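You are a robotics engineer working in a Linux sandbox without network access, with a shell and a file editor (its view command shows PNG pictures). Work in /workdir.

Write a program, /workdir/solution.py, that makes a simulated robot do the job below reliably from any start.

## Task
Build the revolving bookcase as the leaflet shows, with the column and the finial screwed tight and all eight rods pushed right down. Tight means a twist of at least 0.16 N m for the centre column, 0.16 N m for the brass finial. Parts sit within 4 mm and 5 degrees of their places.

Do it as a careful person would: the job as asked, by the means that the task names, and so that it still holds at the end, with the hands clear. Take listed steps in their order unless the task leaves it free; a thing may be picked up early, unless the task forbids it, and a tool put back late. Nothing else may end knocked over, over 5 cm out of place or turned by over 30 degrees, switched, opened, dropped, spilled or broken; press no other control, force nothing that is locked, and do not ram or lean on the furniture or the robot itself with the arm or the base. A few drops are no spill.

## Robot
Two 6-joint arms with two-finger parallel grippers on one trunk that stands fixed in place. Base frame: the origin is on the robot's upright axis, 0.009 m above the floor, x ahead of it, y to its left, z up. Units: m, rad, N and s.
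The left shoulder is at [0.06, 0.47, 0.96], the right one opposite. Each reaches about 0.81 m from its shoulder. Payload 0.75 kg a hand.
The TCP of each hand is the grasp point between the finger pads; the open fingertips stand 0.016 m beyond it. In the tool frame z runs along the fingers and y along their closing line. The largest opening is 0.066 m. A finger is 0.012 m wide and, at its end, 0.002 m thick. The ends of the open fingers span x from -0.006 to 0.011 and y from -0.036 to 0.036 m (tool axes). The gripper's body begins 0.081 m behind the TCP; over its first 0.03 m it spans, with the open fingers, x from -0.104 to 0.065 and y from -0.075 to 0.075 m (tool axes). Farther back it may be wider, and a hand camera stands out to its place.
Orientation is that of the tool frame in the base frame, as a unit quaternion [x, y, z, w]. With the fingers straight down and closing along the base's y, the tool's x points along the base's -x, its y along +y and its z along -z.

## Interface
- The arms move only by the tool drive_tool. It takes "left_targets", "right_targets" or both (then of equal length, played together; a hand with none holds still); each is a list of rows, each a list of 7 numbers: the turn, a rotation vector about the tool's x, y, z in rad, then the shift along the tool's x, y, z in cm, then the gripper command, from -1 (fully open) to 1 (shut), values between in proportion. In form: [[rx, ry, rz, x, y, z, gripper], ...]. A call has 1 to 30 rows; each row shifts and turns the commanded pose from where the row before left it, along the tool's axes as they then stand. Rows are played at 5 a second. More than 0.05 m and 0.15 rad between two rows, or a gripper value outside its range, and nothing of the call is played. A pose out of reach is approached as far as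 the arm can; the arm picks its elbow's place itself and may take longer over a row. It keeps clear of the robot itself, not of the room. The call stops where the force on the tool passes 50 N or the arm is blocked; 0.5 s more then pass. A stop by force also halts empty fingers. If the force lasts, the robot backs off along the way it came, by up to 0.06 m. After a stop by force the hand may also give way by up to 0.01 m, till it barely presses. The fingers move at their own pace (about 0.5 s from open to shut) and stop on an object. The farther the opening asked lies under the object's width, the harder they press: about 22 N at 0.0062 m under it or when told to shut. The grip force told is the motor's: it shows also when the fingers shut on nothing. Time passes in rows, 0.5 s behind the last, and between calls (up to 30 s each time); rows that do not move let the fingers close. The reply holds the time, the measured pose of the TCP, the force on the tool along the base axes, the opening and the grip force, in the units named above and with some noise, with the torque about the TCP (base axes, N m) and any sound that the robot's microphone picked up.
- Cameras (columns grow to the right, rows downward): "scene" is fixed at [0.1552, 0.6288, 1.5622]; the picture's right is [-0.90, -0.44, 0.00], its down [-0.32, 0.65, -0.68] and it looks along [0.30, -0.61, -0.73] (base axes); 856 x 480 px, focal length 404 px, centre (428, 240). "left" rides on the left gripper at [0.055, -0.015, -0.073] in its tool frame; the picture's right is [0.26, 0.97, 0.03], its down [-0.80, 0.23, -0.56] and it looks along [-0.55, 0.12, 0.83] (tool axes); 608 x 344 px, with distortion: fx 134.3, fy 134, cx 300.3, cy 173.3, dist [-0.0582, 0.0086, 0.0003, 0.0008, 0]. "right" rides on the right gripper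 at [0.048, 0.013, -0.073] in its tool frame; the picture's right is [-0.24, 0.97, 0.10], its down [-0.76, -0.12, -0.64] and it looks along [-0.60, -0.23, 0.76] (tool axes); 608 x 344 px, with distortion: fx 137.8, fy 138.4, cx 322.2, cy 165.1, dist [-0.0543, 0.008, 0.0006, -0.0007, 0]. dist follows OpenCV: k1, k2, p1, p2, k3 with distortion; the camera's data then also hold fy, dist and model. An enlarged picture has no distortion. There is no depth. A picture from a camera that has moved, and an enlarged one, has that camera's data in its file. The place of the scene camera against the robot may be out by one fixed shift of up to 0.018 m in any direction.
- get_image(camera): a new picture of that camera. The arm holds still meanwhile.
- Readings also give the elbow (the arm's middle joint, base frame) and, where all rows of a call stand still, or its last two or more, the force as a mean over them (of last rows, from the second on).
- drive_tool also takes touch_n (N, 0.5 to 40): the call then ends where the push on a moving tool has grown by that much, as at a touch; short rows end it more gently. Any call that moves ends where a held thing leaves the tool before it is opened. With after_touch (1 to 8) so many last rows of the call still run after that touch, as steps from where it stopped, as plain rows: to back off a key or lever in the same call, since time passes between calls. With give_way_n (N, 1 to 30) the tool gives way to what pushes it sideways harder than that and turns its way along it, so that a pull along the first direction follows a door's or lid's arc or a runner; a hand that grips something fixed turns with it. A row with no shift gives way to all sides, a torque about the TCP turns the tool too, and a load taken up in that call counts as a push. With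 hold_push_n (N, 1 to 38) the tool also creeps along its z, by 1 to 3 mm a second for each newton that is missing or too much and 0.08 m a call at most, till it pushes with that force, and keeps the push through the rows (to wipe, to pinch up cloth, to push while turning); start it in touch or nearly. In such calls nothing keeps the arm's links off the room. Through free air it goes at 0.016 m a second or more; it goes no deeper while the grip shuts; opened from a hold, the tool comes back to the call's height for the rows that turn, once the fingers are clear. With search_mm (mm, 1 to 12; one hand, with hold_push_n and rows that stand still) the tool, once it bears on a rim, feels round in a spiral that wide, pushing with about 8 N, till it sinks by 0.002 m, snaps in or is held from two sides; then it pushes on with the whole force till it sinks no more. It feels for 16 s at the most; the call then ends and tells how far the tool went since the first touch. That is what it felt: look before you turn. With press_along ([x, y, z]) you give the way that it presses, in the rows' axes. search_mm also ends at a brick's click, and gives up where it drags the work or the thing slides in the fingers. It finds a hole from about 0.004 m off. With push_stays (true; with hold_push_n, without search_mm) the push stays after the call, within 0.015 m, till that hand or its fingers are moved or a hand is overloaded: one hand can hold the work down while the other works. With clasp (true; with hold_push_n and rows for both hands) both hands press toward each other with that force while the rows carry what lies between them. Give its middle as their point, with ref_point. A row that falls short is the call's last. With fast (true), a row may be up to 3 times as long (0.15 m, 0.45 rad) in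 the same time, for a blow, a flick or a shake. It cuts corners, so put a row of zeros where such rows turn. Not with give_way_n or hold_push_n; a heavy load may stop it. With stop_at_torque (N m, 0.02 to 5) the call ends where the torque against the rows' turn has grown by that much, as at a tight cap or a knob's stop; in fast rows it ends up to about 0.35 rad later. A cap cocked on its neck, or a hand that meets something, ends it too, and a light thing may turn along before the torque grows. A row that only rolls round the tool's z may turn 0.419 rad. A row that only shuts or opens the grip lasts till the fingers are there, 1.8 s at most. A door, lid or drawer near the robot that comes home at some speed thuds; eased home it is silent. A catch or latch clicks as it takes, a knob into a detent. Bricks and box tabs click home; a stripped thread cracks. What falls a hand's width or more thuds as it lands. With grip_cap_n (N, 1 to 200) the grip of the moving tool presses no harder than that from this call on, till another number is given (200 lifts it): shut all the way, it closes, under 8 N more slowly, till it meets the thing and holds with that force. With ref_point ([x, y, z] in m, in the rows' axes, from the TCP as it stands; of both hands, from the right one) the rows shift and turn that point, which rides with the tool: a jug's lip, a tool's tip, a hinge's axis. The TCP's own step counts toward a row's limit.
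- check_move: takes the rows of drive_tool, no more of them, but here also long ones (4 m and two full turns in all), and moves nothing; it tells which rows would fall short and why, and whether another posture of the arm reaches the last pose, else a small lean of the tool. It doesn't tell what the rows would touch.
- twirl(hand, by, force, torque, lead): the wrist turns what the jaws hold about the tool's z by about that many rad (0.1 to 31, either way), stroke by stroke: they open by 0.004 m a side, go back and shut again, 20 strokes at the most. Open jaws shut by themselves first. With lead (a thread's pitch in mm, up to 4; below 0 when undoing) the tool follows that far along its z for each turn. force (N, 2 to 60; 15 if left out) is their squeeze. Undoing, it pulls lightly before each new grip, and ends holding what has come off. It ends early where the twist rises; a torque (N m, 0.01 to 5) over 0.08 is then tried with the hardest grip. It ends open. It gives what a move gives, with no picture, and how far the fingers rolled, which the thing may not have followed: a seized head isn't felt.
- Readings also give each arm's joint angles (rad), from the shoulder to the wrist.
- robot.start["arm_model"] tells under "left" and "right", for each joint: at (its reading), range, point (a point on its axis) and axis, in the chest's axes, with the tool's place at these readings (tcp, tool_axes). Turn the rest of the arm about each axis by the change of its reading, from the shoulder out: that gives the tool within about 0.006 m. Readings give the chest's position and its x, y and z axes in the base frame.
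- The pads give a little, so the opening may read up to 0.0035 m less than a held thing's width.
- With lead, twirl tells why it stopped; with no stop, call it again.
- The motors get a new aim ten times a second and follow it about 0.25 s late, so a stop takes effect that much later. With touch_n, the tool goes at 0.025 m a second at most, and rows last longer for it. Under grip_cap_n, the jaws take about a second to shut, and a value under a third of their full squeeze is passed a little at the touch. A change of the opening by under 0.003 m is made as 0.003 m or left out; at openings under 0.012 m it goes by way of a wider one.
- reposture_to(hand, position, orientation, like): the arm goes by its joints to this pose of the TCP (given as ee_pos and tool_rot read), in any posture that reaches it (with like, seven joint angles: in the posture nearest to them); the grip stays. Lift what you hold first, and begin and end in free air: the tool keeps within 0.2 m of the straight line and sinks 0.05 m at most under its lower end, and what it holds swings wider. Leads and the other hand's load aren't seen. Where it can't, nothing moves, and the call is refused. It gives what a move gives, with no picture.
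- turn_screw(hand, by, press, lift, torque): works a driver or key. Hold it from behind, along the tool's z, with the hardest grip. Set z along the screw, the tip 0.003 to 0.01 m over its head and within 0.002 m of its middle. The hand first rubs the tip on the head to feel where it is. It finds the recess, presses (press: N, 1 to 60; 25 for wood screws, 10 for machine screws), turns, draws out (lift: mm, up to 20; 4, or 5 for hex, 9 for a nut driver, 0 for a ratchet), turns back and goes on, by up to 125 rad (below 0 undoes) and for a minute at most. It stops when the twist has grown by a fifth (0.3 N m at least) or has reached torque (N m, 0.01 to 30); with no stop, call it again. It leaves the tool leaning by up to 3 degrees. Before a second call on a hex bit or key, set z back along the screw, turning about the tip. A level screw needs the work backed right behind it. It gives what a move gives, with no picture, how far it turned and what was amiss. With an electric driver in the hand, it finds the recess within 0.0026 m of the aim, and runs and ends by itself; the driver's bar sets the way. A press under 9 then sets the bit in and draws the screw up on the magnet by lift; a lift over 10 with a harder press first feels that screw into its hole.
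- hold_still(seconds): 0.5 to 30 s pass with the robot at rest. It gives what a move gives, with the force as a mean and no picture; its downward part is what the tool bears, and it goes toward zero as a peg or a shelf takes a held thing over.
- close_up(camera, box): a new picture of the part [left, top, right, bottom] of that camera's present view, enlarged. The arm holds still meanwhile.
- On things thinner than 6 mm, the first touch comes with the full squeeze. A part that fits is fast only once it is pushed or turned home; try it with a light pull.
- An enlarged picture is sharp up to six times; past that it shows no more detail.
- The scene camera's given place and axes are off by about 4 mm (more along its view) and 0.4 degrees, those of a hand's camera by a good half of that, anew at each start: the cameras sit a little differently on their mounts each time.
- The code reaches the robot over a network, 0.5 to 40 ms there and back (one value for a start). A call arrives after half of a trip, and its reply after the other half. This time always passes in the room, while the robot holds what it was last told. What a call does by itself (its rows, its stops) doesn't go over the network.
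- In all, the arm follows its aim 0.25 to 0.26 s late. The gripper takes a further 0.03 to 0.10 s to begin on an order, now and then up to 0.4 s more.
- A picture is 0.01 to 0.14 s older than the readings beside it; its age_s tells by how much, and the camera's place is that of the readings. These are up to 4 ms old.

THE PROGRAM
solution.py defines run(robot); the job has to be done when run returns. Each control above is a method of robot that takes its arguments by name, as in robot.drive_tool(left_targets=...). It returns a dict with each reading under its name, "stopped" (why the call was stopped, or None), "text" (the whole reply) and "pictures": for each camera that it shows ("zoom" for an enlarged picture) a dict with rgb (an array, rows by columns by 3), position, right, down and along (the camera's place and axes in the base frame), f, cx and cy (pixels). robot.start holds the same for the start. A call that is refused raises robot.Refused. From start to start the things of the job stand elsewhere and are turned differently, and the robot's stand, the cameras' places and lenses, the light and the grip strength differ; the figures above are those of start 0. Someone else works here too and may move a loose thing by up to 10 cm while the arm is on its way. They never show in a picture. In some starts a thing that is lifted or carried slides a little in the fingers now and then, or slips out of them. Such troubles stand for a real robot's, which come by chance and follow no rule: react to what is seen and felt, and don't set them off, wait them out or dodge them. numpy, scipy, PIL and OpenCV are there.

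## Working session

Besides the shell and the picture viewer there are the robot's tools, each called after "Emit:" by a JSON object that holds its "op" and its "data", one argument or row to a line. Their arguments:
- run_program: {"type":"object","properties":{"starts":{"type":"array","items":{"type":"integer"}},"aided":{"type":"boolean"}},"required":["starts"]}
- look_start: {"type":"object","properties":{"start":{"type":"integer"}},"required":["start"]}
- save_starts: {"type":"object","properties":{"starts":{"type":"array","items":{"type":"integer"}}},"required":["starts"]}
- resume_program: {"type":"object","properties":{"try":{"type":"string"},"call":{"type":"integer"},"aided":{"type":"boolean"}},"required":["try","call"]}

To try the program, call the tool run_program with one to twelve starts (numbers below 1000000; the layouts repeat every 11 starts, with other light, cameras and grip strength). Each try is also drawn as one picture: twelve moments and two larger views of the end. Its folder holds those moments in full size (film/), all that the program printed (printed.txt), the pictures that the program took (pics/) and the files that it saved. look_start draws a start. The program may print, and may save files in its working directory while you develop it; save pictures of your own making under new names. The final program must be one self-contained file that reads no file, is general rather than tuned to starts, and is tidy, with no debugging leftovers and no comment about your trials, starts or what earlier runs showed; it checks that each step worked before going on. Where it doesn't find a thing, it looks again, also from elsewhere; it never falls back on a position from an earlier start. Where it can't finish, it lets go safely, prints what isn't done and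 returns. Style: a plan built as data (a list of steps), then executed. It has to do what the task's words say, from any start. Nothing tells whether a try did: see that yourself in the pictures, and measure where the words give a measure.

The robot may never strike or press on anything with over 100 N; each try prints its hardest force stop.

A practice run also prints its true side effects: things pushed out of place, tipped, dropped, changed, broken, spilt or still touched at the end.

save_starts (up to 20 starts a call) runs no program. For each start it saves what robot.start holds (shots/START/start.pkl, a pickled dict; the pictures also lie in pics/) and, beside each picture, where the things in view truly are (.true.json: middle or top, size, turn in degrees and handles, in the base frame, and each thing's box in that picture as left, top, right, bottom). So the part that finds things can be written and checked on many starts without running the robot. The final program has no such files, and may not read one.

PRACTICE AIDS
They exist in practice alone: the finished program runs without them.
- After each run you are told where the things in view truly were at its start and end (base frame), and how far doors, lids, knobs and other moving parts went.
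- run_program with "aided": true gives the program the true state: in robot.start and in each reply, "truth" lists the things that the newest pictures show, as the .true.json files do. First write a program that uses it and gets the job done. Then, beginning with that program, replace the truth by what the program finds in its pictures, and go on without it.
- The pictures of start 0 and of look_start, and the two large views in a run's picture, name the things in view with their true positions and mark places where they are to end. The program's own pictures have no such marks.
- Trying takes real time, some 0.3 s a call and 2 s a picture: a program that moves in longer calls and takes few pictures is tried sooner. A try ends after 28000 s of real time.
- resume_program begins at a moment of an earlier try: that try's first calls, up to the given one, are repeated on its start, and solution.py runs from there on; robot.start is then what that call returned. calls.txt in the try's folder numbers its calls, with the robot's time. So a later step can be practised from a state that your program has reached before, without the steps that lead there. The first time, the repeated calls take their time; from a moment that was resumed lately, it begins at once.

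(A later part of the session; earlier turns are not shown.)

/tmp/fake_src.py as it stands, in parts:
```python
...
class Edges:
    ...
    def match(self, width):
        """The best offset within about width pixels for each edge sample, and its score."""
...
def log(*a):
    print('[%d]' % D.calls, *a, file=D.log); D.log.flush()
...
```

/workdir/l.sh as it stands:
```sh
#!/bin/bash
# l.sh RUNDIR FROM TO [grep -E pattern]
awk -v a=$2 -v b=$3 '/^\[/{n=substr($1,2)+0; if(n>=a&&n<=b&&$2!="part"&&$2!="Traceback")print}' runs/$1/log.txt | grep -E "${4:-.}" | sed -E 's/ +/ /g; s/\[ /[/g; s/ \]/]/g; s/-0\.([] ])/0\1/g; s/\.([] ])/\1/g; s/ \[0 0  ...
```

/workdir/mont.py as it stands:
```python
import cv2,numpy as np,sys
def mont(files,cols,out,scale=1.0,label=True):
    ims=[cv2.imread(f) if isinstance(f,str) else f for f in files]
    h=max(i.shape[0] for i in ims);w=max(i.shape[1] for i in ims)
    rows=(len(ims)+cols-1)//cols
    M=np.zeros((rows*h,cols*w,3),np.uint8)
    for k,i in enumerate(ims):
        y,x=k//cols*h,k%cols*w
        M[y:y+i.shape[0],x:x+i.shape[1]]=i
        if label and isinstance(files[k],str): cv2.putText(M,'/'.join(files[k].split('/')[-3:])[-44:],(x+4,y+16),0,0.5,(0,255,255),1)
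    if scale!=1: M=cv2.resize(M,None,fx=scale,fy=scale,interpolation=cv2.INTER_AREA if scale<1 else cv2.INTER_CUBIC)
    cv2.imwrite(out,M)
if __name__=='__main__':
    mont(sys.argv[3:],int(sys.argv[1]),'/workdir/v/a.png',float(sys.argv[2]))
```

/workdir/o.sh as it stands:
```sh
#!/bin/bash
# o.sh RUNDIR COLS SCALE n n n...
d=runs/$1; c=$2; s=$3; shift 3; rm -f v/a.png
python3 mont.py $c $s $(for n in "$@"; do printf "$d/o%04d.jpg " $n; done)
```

```bash
cd /workdir && sed -n 1,38p src/g_plan.py; sed -n 150,289p src/c_vision.py; grep -n "GROOVES\|\"partition\"" src/b_shapes.py
```

```text
# ---------------------------------------------------------------- getting around things

def awkwardness(joints):
    """A cost for rows of joints: infinite out of range, high near the limits."""
    room = np.nan_to_num(np.minimum(joints - JOINT_RANGE[0], JOINT_RANGE[1] - joints), nan=-1)
    joints = np.nan_to_num(joints)
    cost = (ramp(room, np.array([0.3, 0.15, 0.45, 0.6, 0.4, 0.15]) + [0, 0, 0, 0, -0.2, 0.3], 0) ** 2).sum(-1)
    return np.where((room < 0).any(-1), np.inf, cost + 0.15 * joints[..., 3] ** 2 + 0.04 * joints[..., 5] ** 2)


class Pilot:
    """Finds free poses and paths for the arms."""

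    def __init__(self, scene):
        self.scene, self.random = scene, np.random.default_rng(1)

    def room(self, points, radii, *without):
        """The least gap between each row of spheres and the table, the platform and the parts."""
        others = [part for part in self.scene.parts if part not in without] + [self.scene.plinth]
        return np.minimum(gaps(points, radii, others), (points[..., 2] - radii).min(1) - self.scene.height)

    def clearance(self, arm, joints, opening):
        """The least gap between the arm, with what it holds, and anything else, for each row of joints."""
        points, radii = arm.balls(joints, opening)
        if arm.load:
            tool, cargo = arm.linkage.forward(joints), skin_of(arm.load, arm.load.offset)
            points = np.concatenate([points, np.einsum("nij,mj->nmi", tool[:, :3, :3], cargo) + tool[:, None, :3, 3]], 1)
            radii = np.r_[radii, np.zeros(len(cargo))]
        other = self.scene.other(arm)
        tips = (np.linalg.norm(points - apply(other.tool.frame, -0.03 * EZ), axis=-1) - radii).min(1) - 0.065
        return np.min([tips, gaps(points, radii, other.bodies()[2:]), self.room(points, radii, arm.load)], axis=0)

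    def elbow_room(self, arm, joints, opening, part):
        """The least gap for an arm whose fingers are around a part and may come close to its neighbours."""
        points, radii = arm.balls(joints, opening)
        fingers = np.arange(len(radii)) < 2 * len(FINGER_BALLS)
        few.points, few.across, few.kind, few.material = self.points[rows], self.across[rows], self.kind[rows], self.material[rows]
        return few

    def jacobian(self, origin):
        """Pixels that each edge moves outward per shift, turn about the origin and growth of the body."""
        local = apply(inverse(self.view.frame), self.points)
        slope = np.c_[self.across, -(self.across * local[:, :2]).sum(1) / local[:, 2]] * self.view.f / local[:, 2:]
        slope, lever = slope @ self.view.frame[:3, :3].T, self.points - origin
        return np.c_[slope, np.cross(lever, slope), (lever * slope).sum(1)]

    def scan(self, reach):
        """Scores every offset, up to reach pixels across each edge, as the edge's true place."""
        coarse = int(np.clip(np.ceil(reach / 28), 1, 6))
        half = int(np.ceil(reach / coarse))
        offsets = np.arange(-half - 3, half + 4) * coarse
        along = self.across[:, ::-1] * [1, -1]
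        line = self.pixels[:, None] + offsets[:, None] * self.across[:, None]
        strips = self.view.sample(line[:, None] + (np.array([-1.5, 0, 1.5]) * coarse)[:, None, None] * along[:, None, None], coarse)
        rgb = strips.mean(1)
        tone, middle = np.array(tones(rgb)), np.s_[:, 3:-3]
        score = contrast(self.material, self.kind[:, None], tone[..., 1:-5], tone[..., 5:-1])
        slope = np.linalg.norm(rgb[:, 2:] - rgb[:, :-2], axis=-1)
        sideways = np.linalg.norm(strips[:, 2] - strips[:, 0], axis=-1)[middle] / 1.5
        score *= ramp(sideways / (slope[:, 2:-2] + 3), 1.0, 0.5) * self.view.shows(line[middle])
        self.offsets, self.score, self.slope, self.coarse = offsets[3:-3], score, slope[:, 1:-1], coarse

    def match(self, width):
        """The best offset within about width pixels for each edge sample, and its score."""
        before, here, after = self.slope[:, :-2], self.slope[:, 1:-1], self.slope[:, 2:]
        score = self.score * ((here >= before) & (here >= after))
        best = (score * np.exp(-0.5 * (self.offsets / width) ** 2)).argmax(1)
        pick = np.arange(len(best)), best
        bend = np.minimum(before[pick] + after[pick] - 2 * here[pick], -1e-6)
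        return self.offsets[best] + self.coarse * np.clip(0.5 * (before[pick] - after[pick]) / bend, -0.5, 0.5), score[pick]


class Fit:
    """Fits a body to a view, within the given covariance of its shift, turn and growth against the camera."""

    def __init__(self, view, body, others, covariance):
        self.view, self.body, self.others = view, body, others
        values, vectors = np.linalg.eigh(covariance)
        self.root = vectors * np.sqrt(np.maximum(values, 1e-14))
        self.guess = np.zeros(7)
        self.information, self.gradient = np.zeros((7, 7)), np.zeros(7)
        self.support, self.count = 0.0, 0
        spread = self.search()
        if spread:
            for width in np.geomspace(max(spread, 2.5), 1.5, 4) + body.play * view.f / norm(body.place - view.frame[:3, 3]):
                self.refine(width)
        self.found = self.placed()
        self.surprise = norm(self.guess)

    @property
    def sound(self):
        """Whether enough edges were found; it takes more of them to tip a body."""
        needed = TRUSTED + 0.2 * ramp(norm(self.found.axis - self.body.axis), 1 * DEG, 2.5 * DEG)
        return self.count >= 14 and self.support >= needed and self.surprise <= 6

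    def placed(self):
        step = self.root @ self.guess
        return self.body.twin(nudged(self.body.frame, step[:6]), step[6])

    def search(self):
        """Narrows down the pose by sampling; returns the pixels of doubt that are left, or 0 if nothing shows."""
        edges = Edges(self.view, self.body, self.others, 9.0)
        if len(edges) < 6:
            return 0
        moves = edges.jacobian(self.body.place) @ self.root
        doubt = np.percentile(np.linalg.norm(moves, axis=1), 90)
        edges.scan(np.clip(3.5 * doubt, 6, 160))
        random = np.random.default_rng(0)
        mean, root = np.zeros(7), 1.3 * np.eye(7)
        for blur in np.geomspace(max(0.5 * doubt, 1.5), max(0.06 * doubt, 1.2), 6) / edges.coarse:
            score = cv2.GaussianBlur(cv2.dilate(edges.score, np.ones((1, int(blur) * 2 + 1))), (int(blur) * 4 + 3, 1), 0.7 * blur)
            trials = mean + random.standard_normal((500, 7)) @ root.T
            index = np.rint((moves @ trials.T - edges.offsets[0]) / edges.coarse).astype(int)
            total = np.take_along_axis(score, index.clip(0, score.shape[1] - 1), 1).mean(0) - 0.004 * (trials ** 2).sum(1)
            best = trials[np.argsort(-total)[:40]]
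            mean, root = best[:20].mean(0), np.linalg.cholesky(1.3 * np.cov(best.T) + 1e-6 * np.eye(7))
        self.guess = best[0]
        return max(0.12 * doubt, 2.0)

    def refine(self, width):
        body = self.placed()
        edges = Edges(self.view, body, self.others)
        self.count = len(edges)
        if not self.count:
            self.support = 0.0
            return
        edges.scan(2.5 * width)
        offsets, score = edges.match(width)
        jacobian = edges.jacobian(body.place)
        # How thick a rod looks depends on what it mirrors, so its swell must not count toward its distance.
        mean = 0.9 * (body.kind == "rod") * score / (score.sum() + 1e-6)
        swell = mean @ offsets
        offsets, jacobian = offsets - swell, jacobian - mean @ jacobian
        moves, step = jacobian @ self.root, np.zeros(7)
        trust = np.where((edges.kind == CREASE) | (edges.material == STEEL), 0.3, 1.0)
        for _ in range(4):
            weight = trust * score / (1 + ((offsets - moves @ step) / (0.6 * width)) ** 2) ** 2
            step = np.linalg.solve(moves.T @ (moves * weight[:, None]) + np.eye(7), moves.T @ (weight * offsets) - self.guess)
        self.guess = self.guess + step
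        rest = offsets - moves @ step
        self.information, self.gradient = jacobian.T @ (jacobian * weight[:, None]), jacobian.T @ (weight * rest)
        slack = 1.0 + (0.25 * MM + body.play) * self.view.f / norm(edges.points.mean(0) - self.view.frame[:3, 3])
        self.support = np.average((np.abs(rest + 0.5 * swell) < slack) * ramp(score, 0.1, 0.35), weights=trust)


class Sweep:
    """Tries a body at many places in a view, heeding only the edges that the known bodies neither hide nor explain."""

    def __init__(self, view, known):
        grid = np.stack(np.meshgrid(*(np.arange(0, count, 2) for count in view.size)), -1)
        reach, material = cast_rays(view.frame[:3, 3], view.rays(grid.reshape(-1, 2)), known)
        reach = np.minimum(reach, 9).reshape(grid.shape[:2]).astype(np.float32)
        reach *= cv2.morphologyEx(reach, cv2.MORPH_GRADIENT, np.ones((3, 3))) < 25 * MM
        self.view, self.layers = view, np.dstack([reach, material.reshape(reach.shape).astype(np.float32)])

    def best(self, body, shifts, step):
        """The best score of the body at any of the shifts, which are a step apart, and the pose that gets it."""
        view, eye = self.view, self.view.frame[:3, 3]
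        body, shifts = body.twin(shifted(body.frame, shifts.mean(0))), shifts - shifts.mean(0)
        middle, radius = body.ball()
        zoom = view.f / norm(middle - eye)
        edges = Edges(view, body, [], 0.5 * radius * zoom)
        if len(edges) < 10:
            return 0.0, body.frame
        for some, keep in ((edges.thinned(16), 60), (edges, 1)):
            points = some.points[:, None] + shifts
            pixels = view.project(points)
            reach, backdrop = cv2.split(cv2.remap(self.layers, pixels.astype(np.float32) / 2, None, cv2.INTER_NEAREST))
            across = max(0.7 * step * zoom, 1.5) * some.across[:, None]
            inner, outer = (np.array(tones(view.sample(pixels + side * across))) for side in (-1, 1))
            kinds = np.where(backdrop == some.material[:, None], CREASE, some.kind[:, None])
            score = contrast(np.where(some.material == POLISHED, BRASS, some.material), kinds, inner, outer)
            shown = reach > np.linalg.norm(points - eye, axis=-1) - 6 * MM
            score = np.average(score * shown, 0, np.where(some.kind < CREASE, 1, 0.1))
            shifts = shifts[np.argsort(-score)[:keep]]
        return score.max(), shifted(body.frame, shifts[0])
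153:        for groove in GROOVES if self.groove_height else ():
205:GROOVES = QUARTERS @ pose([44.6, 25.7, 0])
219:    "partition": [Block([-60, -4, 0], [60, 4, 161], OAK, 0.6)],
237:HOLDERS = {"rack": ("partition", RACK_SLOTS), "stand": ("rod", STAND_HOLES)}
```

```bash
cd /workdir && cat z_dev.py
```

```text
# ================================================================ development only
import pickle, time, traceback, os, base64, zlib, io
np.set_printoptions(precision=1, suppress=True, linewidth=220, legacy='1.25')
class D: setbacks = 0; calls = 0; t = 0; log = None; data = []; view = None; im = None; last = None; hist = []; quiet = None; resumed = False
class Abort(BaseException): pass
def log(*a):
    print('[%d]' % D.calls, *a, file=D.log); D.log.flush()
class Pk(pickle.Pickler):
    def persistent_id(s, o):
        if isinstance(o, type) and globals().get(o.__name__) is o and o.__name__ not in ('Rotation', 'ConvexHull'): return o.__name__
        if type(o) is list:
            for k, v in SHAPES.items():
                if v is o: return 'SHAPES[%r]' % k
class Upk(pickle.Unpickler):
    def persistent_load(s, n): return OldHandle if n == 'Handle' else eval(n)
class OldHandle:
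    def __new__(c, *a): return Handle(*(a[:2] + a[3:] if len(a) == 6 else a))
def checkpoint(i, job):
    with open('ck%04d.pkl' % D.calls, 'wb') as f: Pk(f).dump((i, D.calls, job))
def mm(v): return np.round(np.asarray(v) * 1000, 1)
class Proxy:
    def __getattr__(s, n):
        if n.startswith('__'): raise AttributeError(n)
        f = getattr(D.robot, n)
        if n in ('start', 'Refused'): return f
        def g(**k):
            D.calls += 1
            r = f(**k); D.t = r.get('time', D.t)
            if n not in ('close_up', 'get_image'):
                D.last = r
                std = ('ee_pos', 'tool_rot', 'ft_force', 'mean force', 'wrist_torque', 'gripper_width', 'grasp_force', 'joint angles', '_elbow', 'chest', 'joints allow', 'time:')
                x = [l for l in r['text'].split('\n') if l and not any(q in l for q in std)]
                if x or n != 'drive_tool': log('  !', n, {a: b for a, b in k.items() if 'targets' not in a}, x)
            return r
        return g
def wrapm(cls, name, before=None, after=None):
    f = getattr(cls, name)
    def g(s, *a, **k):
        c = before(s, *a, **k) if before else None
        r = f(s, *a, **k)
        if after: after(s, r, c, *a, **k)
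        return r
    setattr(cls, name, g)
def _obs(s, r, c, view, part, leeway=None):
    if view is None: return log('   obs', part.kind, 'out of sight')
    d = gap(part.frame, c)
    with open('obs.pkl', 'ab') as f: Pk(f).dump(dict(n=D.calls, k=view.k, cam=view.camera.name, gains=view.camera.gains, frame=view.frame, f=view.f, part=part.twin(part.frame), on=getattr(part.parent, 'kind', 'table' if part.parent is s.table else 'hand'), cov=s.belief.sighting(part, view.camera)[1], r=r, screens=[(b.kind, b.frame.astype('f4'), b.size) for b in s.screens(view.camera, part)]))
    log('   obs', view.camera.name, part.kind, 'hidden' if r is None else '%.2f' % r, ' '.join('(%.2f n%d s%.1f)' % x for x in D.hist), mm(d[:3]), d[3:] / DEG)
    if D.view is not view: D.view, D.im = view, np.clip(view.rgb, 0, 255).astype(np.uint8)[:, :, ::-1].copy()
    e = Edges(view, part, s.screens(view.camera, part), 7)
    for p, kd in zip(e.pixels, e.kind):
        cv2.circle(D.im, tuple(int(x) for x in np.round(p * 16)), 14, [(0, 255, 0), (0, 255, 160), (255, 255, 0), (255, 0, 255)][int(kd)] if (r or 0) >= TRUSTED else (0, 0, 255), -1, cv2.LINE_AA, 4)
    cv2.putText(D.im, str(D.calls), (4, 18), 0, 0.6, (0, 255, 255), 2)
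    cv2.imwrite('o%04d.jpg' % D.calls, D.im, [1, 85])
D.k = 0
wrapm(View, '__init__', lambda s, *a: (setattr(s, 'k', D.k), setattr(D, 'k', D.k + 1)))
def _pre(s, view, part, leeway=None):
    D.hist = []; return part.frame.copy()
wrapm(Scene, 'observe', _pre, _obs)
wrapm(Scene, 'fit', None, lambda s, r, c, *a: D.hist.append((r.support, r.count, r.surprise)))
wrapm(Scene, 'search', None, lambda s, r, c, b, *a, **k: log(' search', b.kind, *[('%.2f' % r.support, mm(r.found.place), round(r.found.yaw / DEG), round(tilt(r.found.frame) / DEG), round(r.found.size, 3)) for r in r[:2]]))
wrapm(Arm, 'send', lambda s, *a, **k: s.aim.copy(), lambda s, r, c, *a, **k: D.data.append(dict(n=D.calls, h=s.name, before=c, aim=s.aim.copy(), q=s.joints.copy(), f=s.force, tq=D.last[s.name + '_wrist_torque'], w=s.width, load=s.load and s.load.kind)))
wrapm(Arm, 'glide', None, lambda s, r, c, goal, *a, **k: D.quiet is None and log('  glide', s.name, mm(goal[:3, 3]), 'miss', mm(s.miss(goal, s.load and s.load.place)), gap(goal, s.tool.frame)[3:] / DEG, 'F', s.force, 'w', mm(s.width), '' if k.get('free', True) else 'contact'))
wrapm(Arm, 'trim', lambda *a, **k: D.calls, lambda s, r, c, rider, target, *a, **k: log('  trim', D.calls - c, 'off', mm(rider.place - target)))
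wrapm(Arm, 'sink', lambda s, *a, **k: (setattr(D, 'quiet', []), s.push), lambda s, r, c, goal, *a, **k: (log('  sink', r, k, 'miss', mm(s.miss(goal, s.load and s.load.place)), 'push %.0f' % c[1], [round(x) for x in D.quiet], 'F', s.force), setattr(D, 'quiet', None)))
wrapm(Arm, 'follow', None, lambda s, *a, **k: D.quiet is not None and D.quiet.append(s.push))
wrapm(Arm, 'jaws', lambda s, *a, **k: s.tool.place, lambda s, r, c, *a, **k: log('  jaws', s.name, mm(s.width), 'moved', mm(s.tool.place - c), 'F', s.force))
wrapm(Pilot, 'travel', lambda *a, **k: time.process_time(), lambda s, r, c, arm, goal, *a, **k: log(' travel', arm.name, mm(goal[:3, 3]), 'miss', mm(arm.miss(goal)), 'q', np.round(arm.joints / DEG), 'cpu %.1f' % (time.process_time() - c)))
wrapm(Hands, 'seize', lambda s, part, r: log(' take', part.kind, mm(part.place), r.arm.name, round(r.cost, 2), 'dir', np.round(100 * r.hold[:3, 2]), mm(r.hold[:3, 3])))
wrapm(Hands, 'revolve', lambda s, parts, a: log(' revolve %.0f' % (a / DEG)))
wrapm(Arm, 'press', lambda s, *a, **k: s.tool.place, lambda s, r, c, *a, **k: log('  press', np.array(a), 'moved', mm(s.tool.place - c), 'F', s.force, 'twist', s.torque[2]))
wrapm(Arm, 'yields', lambda s: s.force, lambda s, r, c: r and log('  YIELDS', c))
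wrapm(Hands, 'release', lambda s, move, goal, *a: log('  release at', mm(move.arm.load.place - goal.place), 'tilt %.1f' % (tilt(move.arm.load.frame) / DEG)))
wrapm(Hands, 'examine', None, lambda s, r, c, p: log('  examined', p.kind, mm(p.offset[:3, 3] / p.size), 'tilt %.1f' % (tilt(p.frame) / DEG)))
def upgrade(job):
    job.__dict__.setdefault('wanted', None)
    for a in job.scene.arms: a.__dict__.setdefault('torque', np.zeros(3))
    if not hasattr(job.hands, 'posts'):
        job.hands.posts = {}; job.hands.focus = None if job.hands.site is None else (job.hands.site + np.outer([0.06, 0.22], EZ), job.scene.parts)
    job.__dict__.setdefault('berth', None); job.hands.__dict__.setdefault('lost', None); job.hands.__dict__.setdefault('girth', 0.01); job.hands.__dict__.setdefault('fumbled', [])
    if job.hands.focus and len(job.hands.focus) == 2: job.hands.focus += (0.3,)
    if not hasattr(job.scene, 'mapped'):
        m = np.zeros(FINE_GRID.shape[:2], bool)
        if job.bare is not None: m[np.rint((job.bare[:, 1] + .8) / .004).astype(int), np.rint((job.bare[:, 0] - .17) / .004).astype(int)] = 1
        job.scene.mapped = grown(m, 8)
def state(job):
    log('STATE size %.4f table %.1f' % (job.belief.size, 1000 * job.scene.height), 'site', job.site is not None and mm(job.site))
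    for p in job.scene.parts:
        log('  part', p.kind, mm(p.place), 'yaw %.1f tilt %.1f' % (p.yaw / DEG, tilt(p.frame) / DEG), 'on', getattr(p.parent, 'kind', '-'), mm(p.offset[:3, 3] / job.belief.size))
def traced(i, step):
    def act(job, *a):
        if D.resumed: D.resumed = False; raise Setback('resumed')
        log('STEP', i, step.title, 't %.0f cpu %.0f' % (D.t, time.process_time())); D.job = job
        checkpoint(i, job)
        try: return step.action(job, *a)
        except Setback as e:
            log('SETBACK', e, ' <- '.join(f.name for f in traceback.extract_tb(e.__traceback__)[::-1] if f.name != 'g'))
            checkpoint(i, job)
            D.setbacks += 1
            if D.setbacks > STRICT: raise Abort(str(e))
            raise
        except Exception:
            log('BUG', traceback.format_exc()); checkpoint(i, job); raise
    return step._replace(action=act)
_run, _Job = run, Job
def run(robot):
    global PLAN
    D.robot, D.log, first = robot, open('log.txt', 'w'), 0
    if RESUME:
        first, D.calls, job = Upk(io.BytesIO(zlib.decompress(base64.b64decode(RESUME)))).load()
        Job.__init__ = lambda s, r: s.__dict__.update(job.__dict__)
        D.job = job; upgrade(job)
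    if FIRST: first = FIRST
    if 'extra' in globals() or LAST < 99: Job.stand_down = lambda s: 0
    PLAN = [traced(i, s) for i, s in enumerate(PLAN)][first:LAST]
    try:
        _run(Proxy())
        if 'extra' in globals(): extra(D.job)
    except (Exception, Abort) as e:
        log(traceback.format_exc()); print('FAILED', repr(e))
    finally:
        checkpoint(first + len(PLAN), D.job) if not os.path.exists('ck%04d.pkl' % D.calls) else 0
        state(D.job); pickle.dump(D.data, open('data.pkl', 'wb')); log('END t %.0f cpu %.0f' % (D.t, time.process_time()))
wrapm(Hands, 'right', lambda s, part: (lambda r: log(' right', mm(part.place), r.arm.name, round(r.cost, 2), 'dir', np.round(100 * (part.frame @ r.hold)[:3, 2]), mm(r.hold[:3, 3]), 'q', np.round(r.arm.linkage.solve(part.frame @ r.hold) / DEG)))(s.flank(part)))
wrapm(Hands, 'gauge', None, lambda s, r, c, p, *a: log('  gauged', p.kind, mm(p.offset[:3, 3] / p.size), 'tilt %.1f' % (tilt(p.offset) / DEG)))
wrapm(Hands, 'shortfall', None, lambda s, r, c, *a: log('  shortfall', mm(r)))
wrapm(Hands, 'review', None, lambda s, r, c, *a: len(s.boards) > 1 and log('  skew %.1f' % (D.job.skew / DEG)))
_recover = Job.recover
def _rec(job):
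    try: _recover(job)
    except Exception as e:
        log('SETBACK in recover' if isinstance(e, Setback) else 'BUG ' + traceback.format_exc(), e, ' <- '.join(f.name for f in traceback.extract_tb(e.__traceback__)[::-1] if f.name != 'g'))
        D.setbacks += 3
        if D.setbacks > STRICT: raise Abort(str(e))
        raise
Job.recover = _rec
def _sk(s, sought, tiles, *a, **k):
    if k.get('fallen'):
        with open('seek%04d.pkl' % D.calls, 'wb') as f: Pk(f).dump((D.job, sought, [(v.k, v.camera.name, v.frame, v.f, c) for v, c in tiles]))
    return time.process_time()
wrapm(Scene, 'search', _sk, lambda s, r, c, *a, **k: k and log(' search cpu %.0f' % (time.process_time() - c)))
wrapm(Job, 'relay', lambda s, part, *a: log(' relay', part.kind))
wrapm(Job, 'stow', lambda s, part, *a: log(' stow', part.kind))
```

```bash
cd /workdir && ./o.sh 042_start1006 3 0.75 853 854 855 862 863 873 881 902 913
```

```text
(no output)
```

View /workdir/v/a.png

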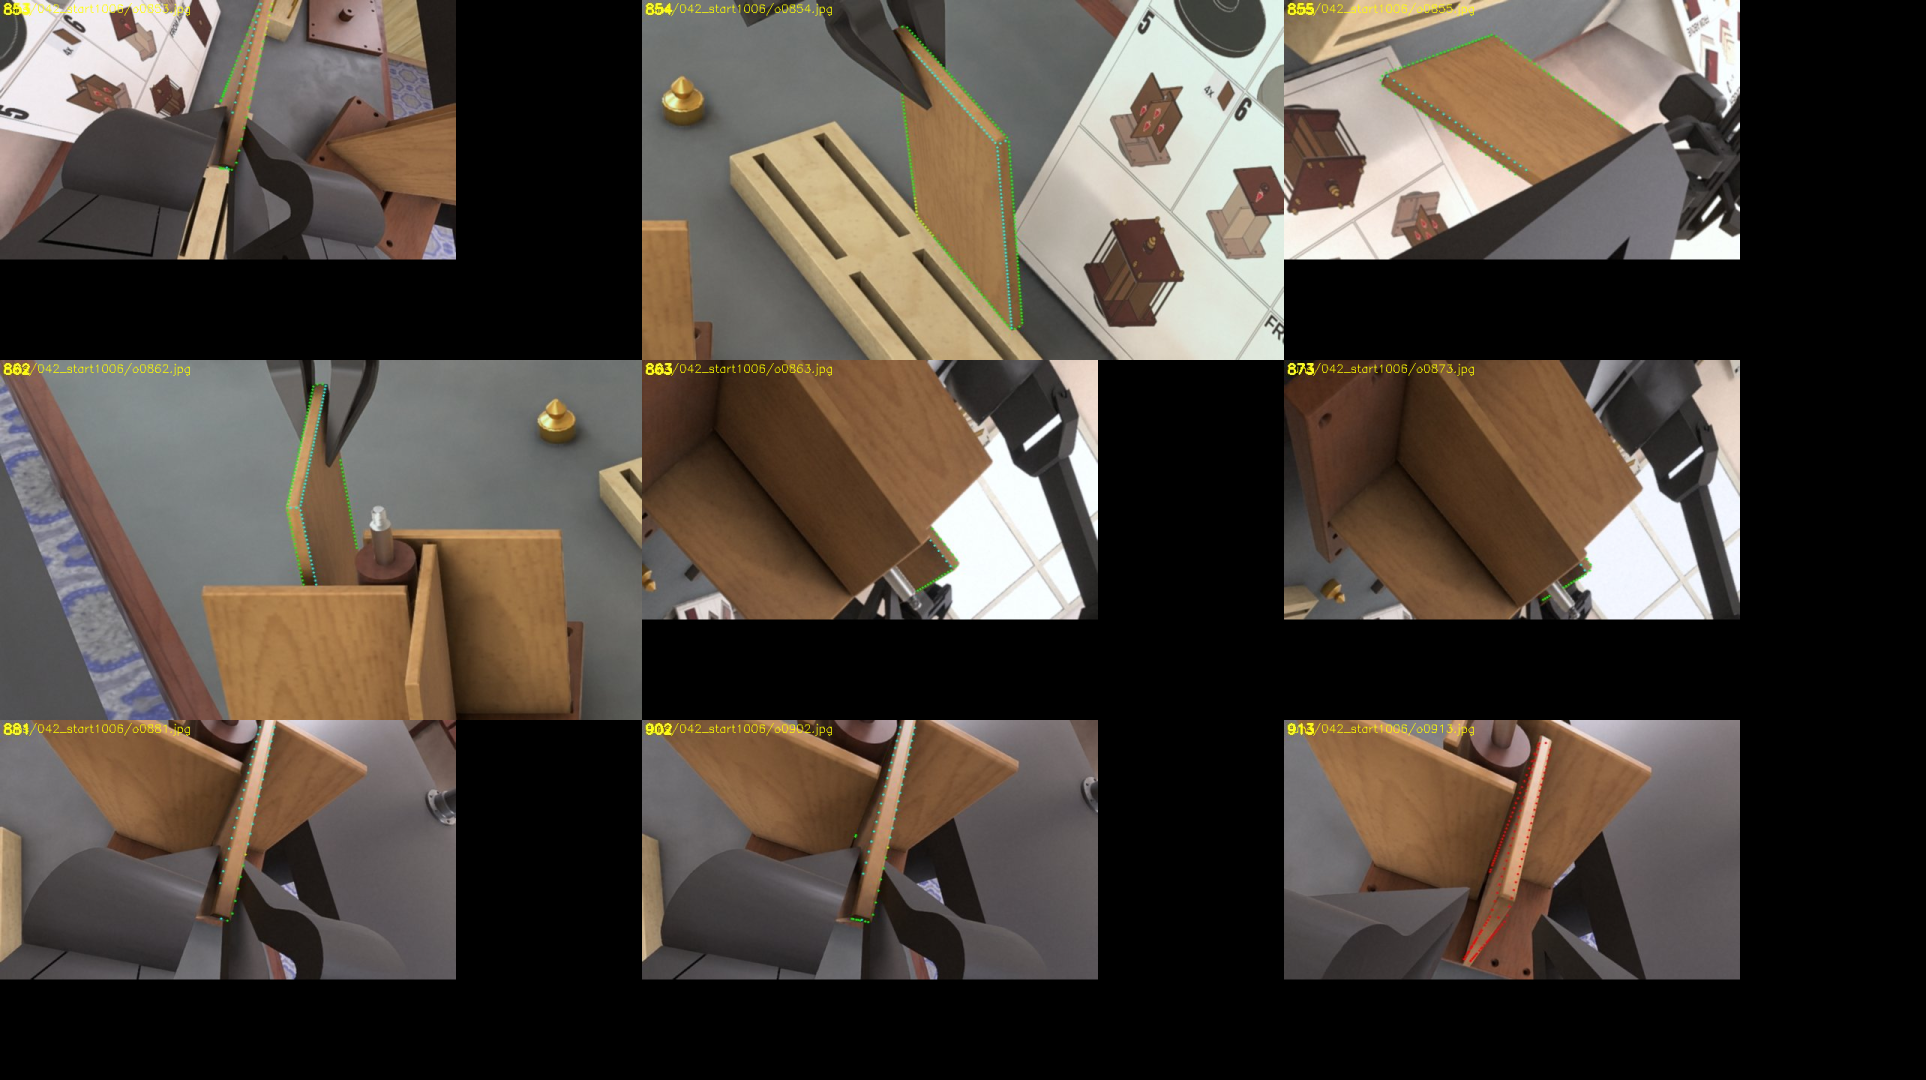

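```bash
cd /workdir && ./l.sh 042_start1001 995 1830 'obs .* rack|release|SETB' | awk '$5>0.5 || $2!="obs"' | grep -v hidden | cut -c1-130 | head -12; ./o.sh 042_start1001 3 0.7 661 662 711 728 732 824
```

```text
[995] SETBACK the partition does not go down lower <- seat <- stow <- slot_partition <- act
[1258] SETBACK the partition does not go down lower <- seat <- stow <- slot_partition <- act
[1562] SETBACK the partition does not go down lower <- seat <- stow <- slot_partition <- act
[1651] obs scene rack .69 (.00 n72 s.0) (.69 n35 s3.8) [28.6 5.4 0] [0 0 18.2]
[1672] obs scene rack .68 (.00 n62 s.0) (.68 n48 s3.0) [-16.5 47.1 0] [0 0 2.5]
[1673] obs right rack .53 (.53 n174 s1.7) (.56 n173 s.6)
[1694] obs scene rack .83 (.65 n65 s2.0) (.83 n88 s1.5) [14.9 10.2 0] [0 0 1.1]
[1695] obs right rack .61 (.00 n165 s.6) (.61 n170 s1.5) [-12.4 -12.4 0]
[1719] obs scene rack .84 (.84 n67 s3.6) [-.3 1.3 -.4] [0 0 -.4]
[1720] obs right rack .57 (.57 n168 s1.0) (.57 n168 s.4) [0 -.2 .1] [0 0 .1]
[1737] obs scene rack .85 (.85 n65 s2.6) [-.2 .4 -.1] [0 0 -.1]
[1738] obs right rack .53 (.53 n168 s1.0) (.57 n168 s.5)
```

View /workdir/v/a.png

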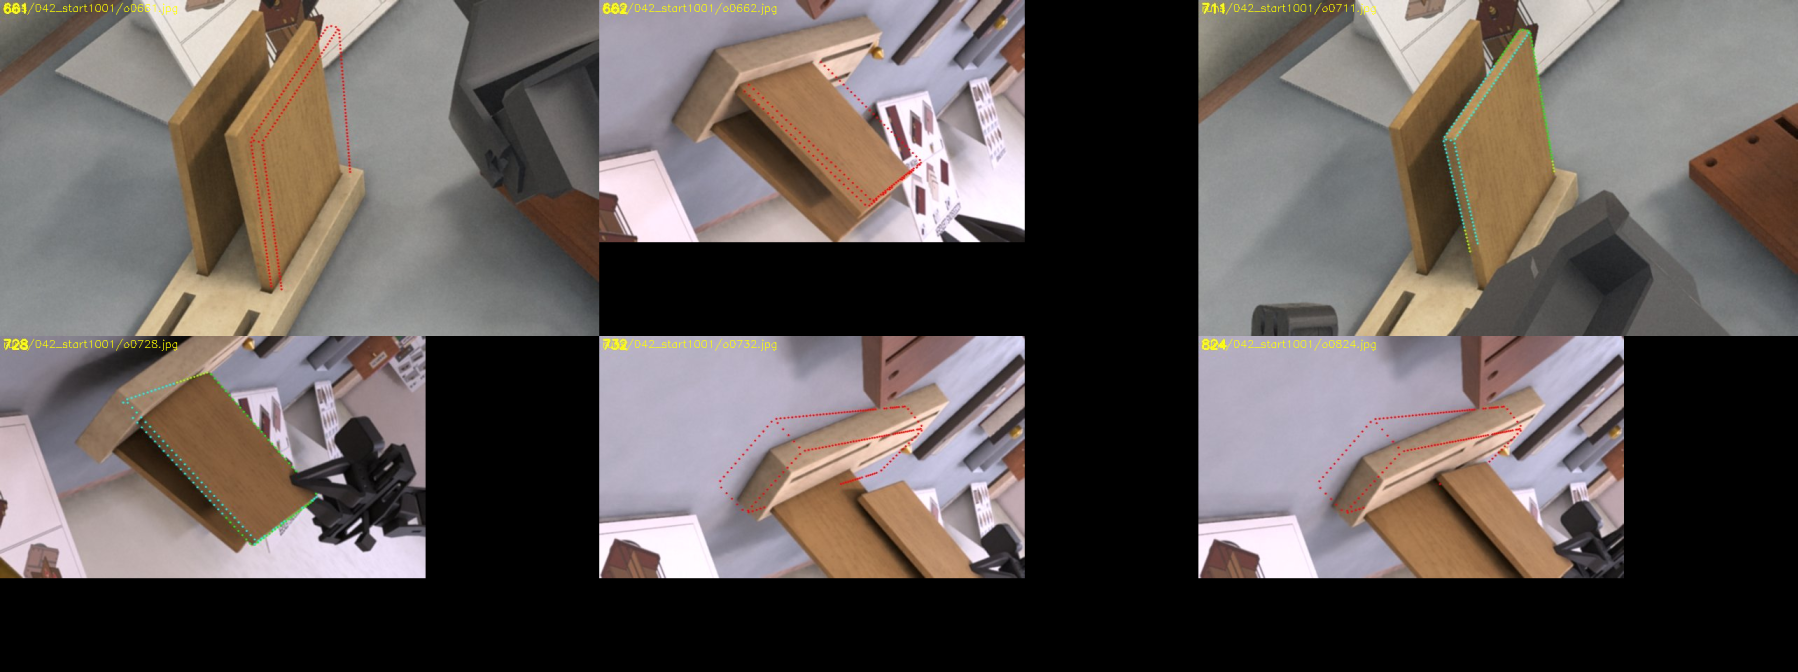

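```bash
cd /workdir && cat > /tmp/r.py <<'EOF'
import re,glob,numpy as np,collections
C=collections.defaultdict(list)
for f in sorted(glob.glob('runs/04[012]*/log.txt')):
    run=f.split('/')[1];step='';z=0;sk=None
    for l in open(f):
        l=re.sub(" +"," ",l).replace('[ ','[')
        m=re.match(r'\[(\d+)\] STEP (\d+) (\w+)',l)
        if m: step=m.group(3)
        m=re.match(r'\[(\d+)\] glide \w+ \[(.*?)\]',l)
        if m: z=float(m.group(2).split()[2])
        m=re.match(r'\[(\d+)\] sink (\w+)',l)
        if m: sk=m.group(2)
        m=re.match(r'\[(\d+)\] shortfall (\S+)',l)
        if m and step=='rod' and z>1100: C[sk].append((float(m.group(2)),run,m.group(1)))
for k,v in C.items():
    print(k,len(v),np.percentile([x[0] for x in v],[0,5,25,50,75,95,100]).round(1))
print([x for x in C['False'] if x[0]<4])
EOF
python3 /tmp/r.py; ./l.sh 042_start1007 1660 1900 'STEP|SETB|take|sink|shortfall|trim' | cut -c1-120 | tail -48
```

```text
True 258 [-8.9 -6.8 -4.7 -3.4 -2.3 -1.6 -1.3]
False 14 [ 1.3  4.   6.8  7.3  9.  11.1 11.8]
[(1.3, '042_start1006', '1391')]
[1680] trim 11 off [-.5 .2 5.5]
[1684] sink False {'swinging': True} miss [.1 .7 -4.3] push -1 [-2, 1, 4, 5] F [-7.2 9.1 4.7]
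[1688] shortfall 2.5
[1699] trim 0 off [0 -.1 5.7]
[1702] sink False {'swinging': True} miss [-2.6 .3 -6.3] push -3 [-2, 1, 5] F [-3.1 3.8 5]
[1706] shortfall 4.1
[1714] trim 0 off [-.2 .4 6.5]
[1718] sink False {'swinging': True} miss [.1 .8 -4.3] push -2 [-1, -1, 0, 10] F [-3.5 4.8 9.2]
[1722] shortfall 2.4
[1732] trim 1 off [-.4 .2 4.1]
[1735] sink False {'swinging': True} miss [-.3 .6 -4.6] push -1 [-1, -1, 10] F [-2.2 2.5 9.4]
[1739] shortfall 2.4
[1757] trim 7 off [-.1 .2 6.4]
[1760] sink False {'swinging': True} miss [.1 -.1 -4.3] push -2 [-1, 0, 9] F [-.2 .6 9.1]
[1764] shortfall 2.3
[1775] trim 3 off [.1 -.3 4.1]
[1777] sink False {'swinging': True} miss [.2 1.3 -4.5] push -0 [0, 12] F [-.5 .7 11.9]
[1781] shortfall 2.4
[1791] trim 3 off [-.1 .7 5.7]
[1793] sink False {'swinging': True} miss [-2.5 .3 -6] push -2 [0, 9] F [1 -.8 9.4]
[1797] shortfall 4.1
[1810] trim 2 off [-.1 0 5.3]
[1813] sink False {'swinging': True} miss [-.1 .4 -4.1] push -3 [-3, -1, 4] F [-3.5 3.5 3.4]
[1817] shortfall 2.2
[1831] trim 7 off [0 .1 7.1]
[1834] sink False {'swinging': True} miss [-.9 2.2 -4.4] push -3 [-1, -1, 2] F [-3.3 4.7 1.8]
[1838] shortfall 2.5
[1847] trim 2 off [-.4 0 5.1]
[1850] sink False {'swinging': True} miss [-1 -1.5 -6.4] push -1 [-1, 3, 6] F [.2 -.1 6.4]
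[1854] shortfall 4.3
[1858] SETBACK the finial does not go down lower <- start_thread <- screw <- act
[1868] STEP 22 finial screwed tight t 2494 cpu 119
[1886] trim 3 off [-.4 .7 8.4]
[1889] sink False {'swinging': True} miss [.4 -.8 -4.5] push -0 [0, -2, 10] F [2.4 -3.4 10.4]
[1893] shortfall 2.6
```

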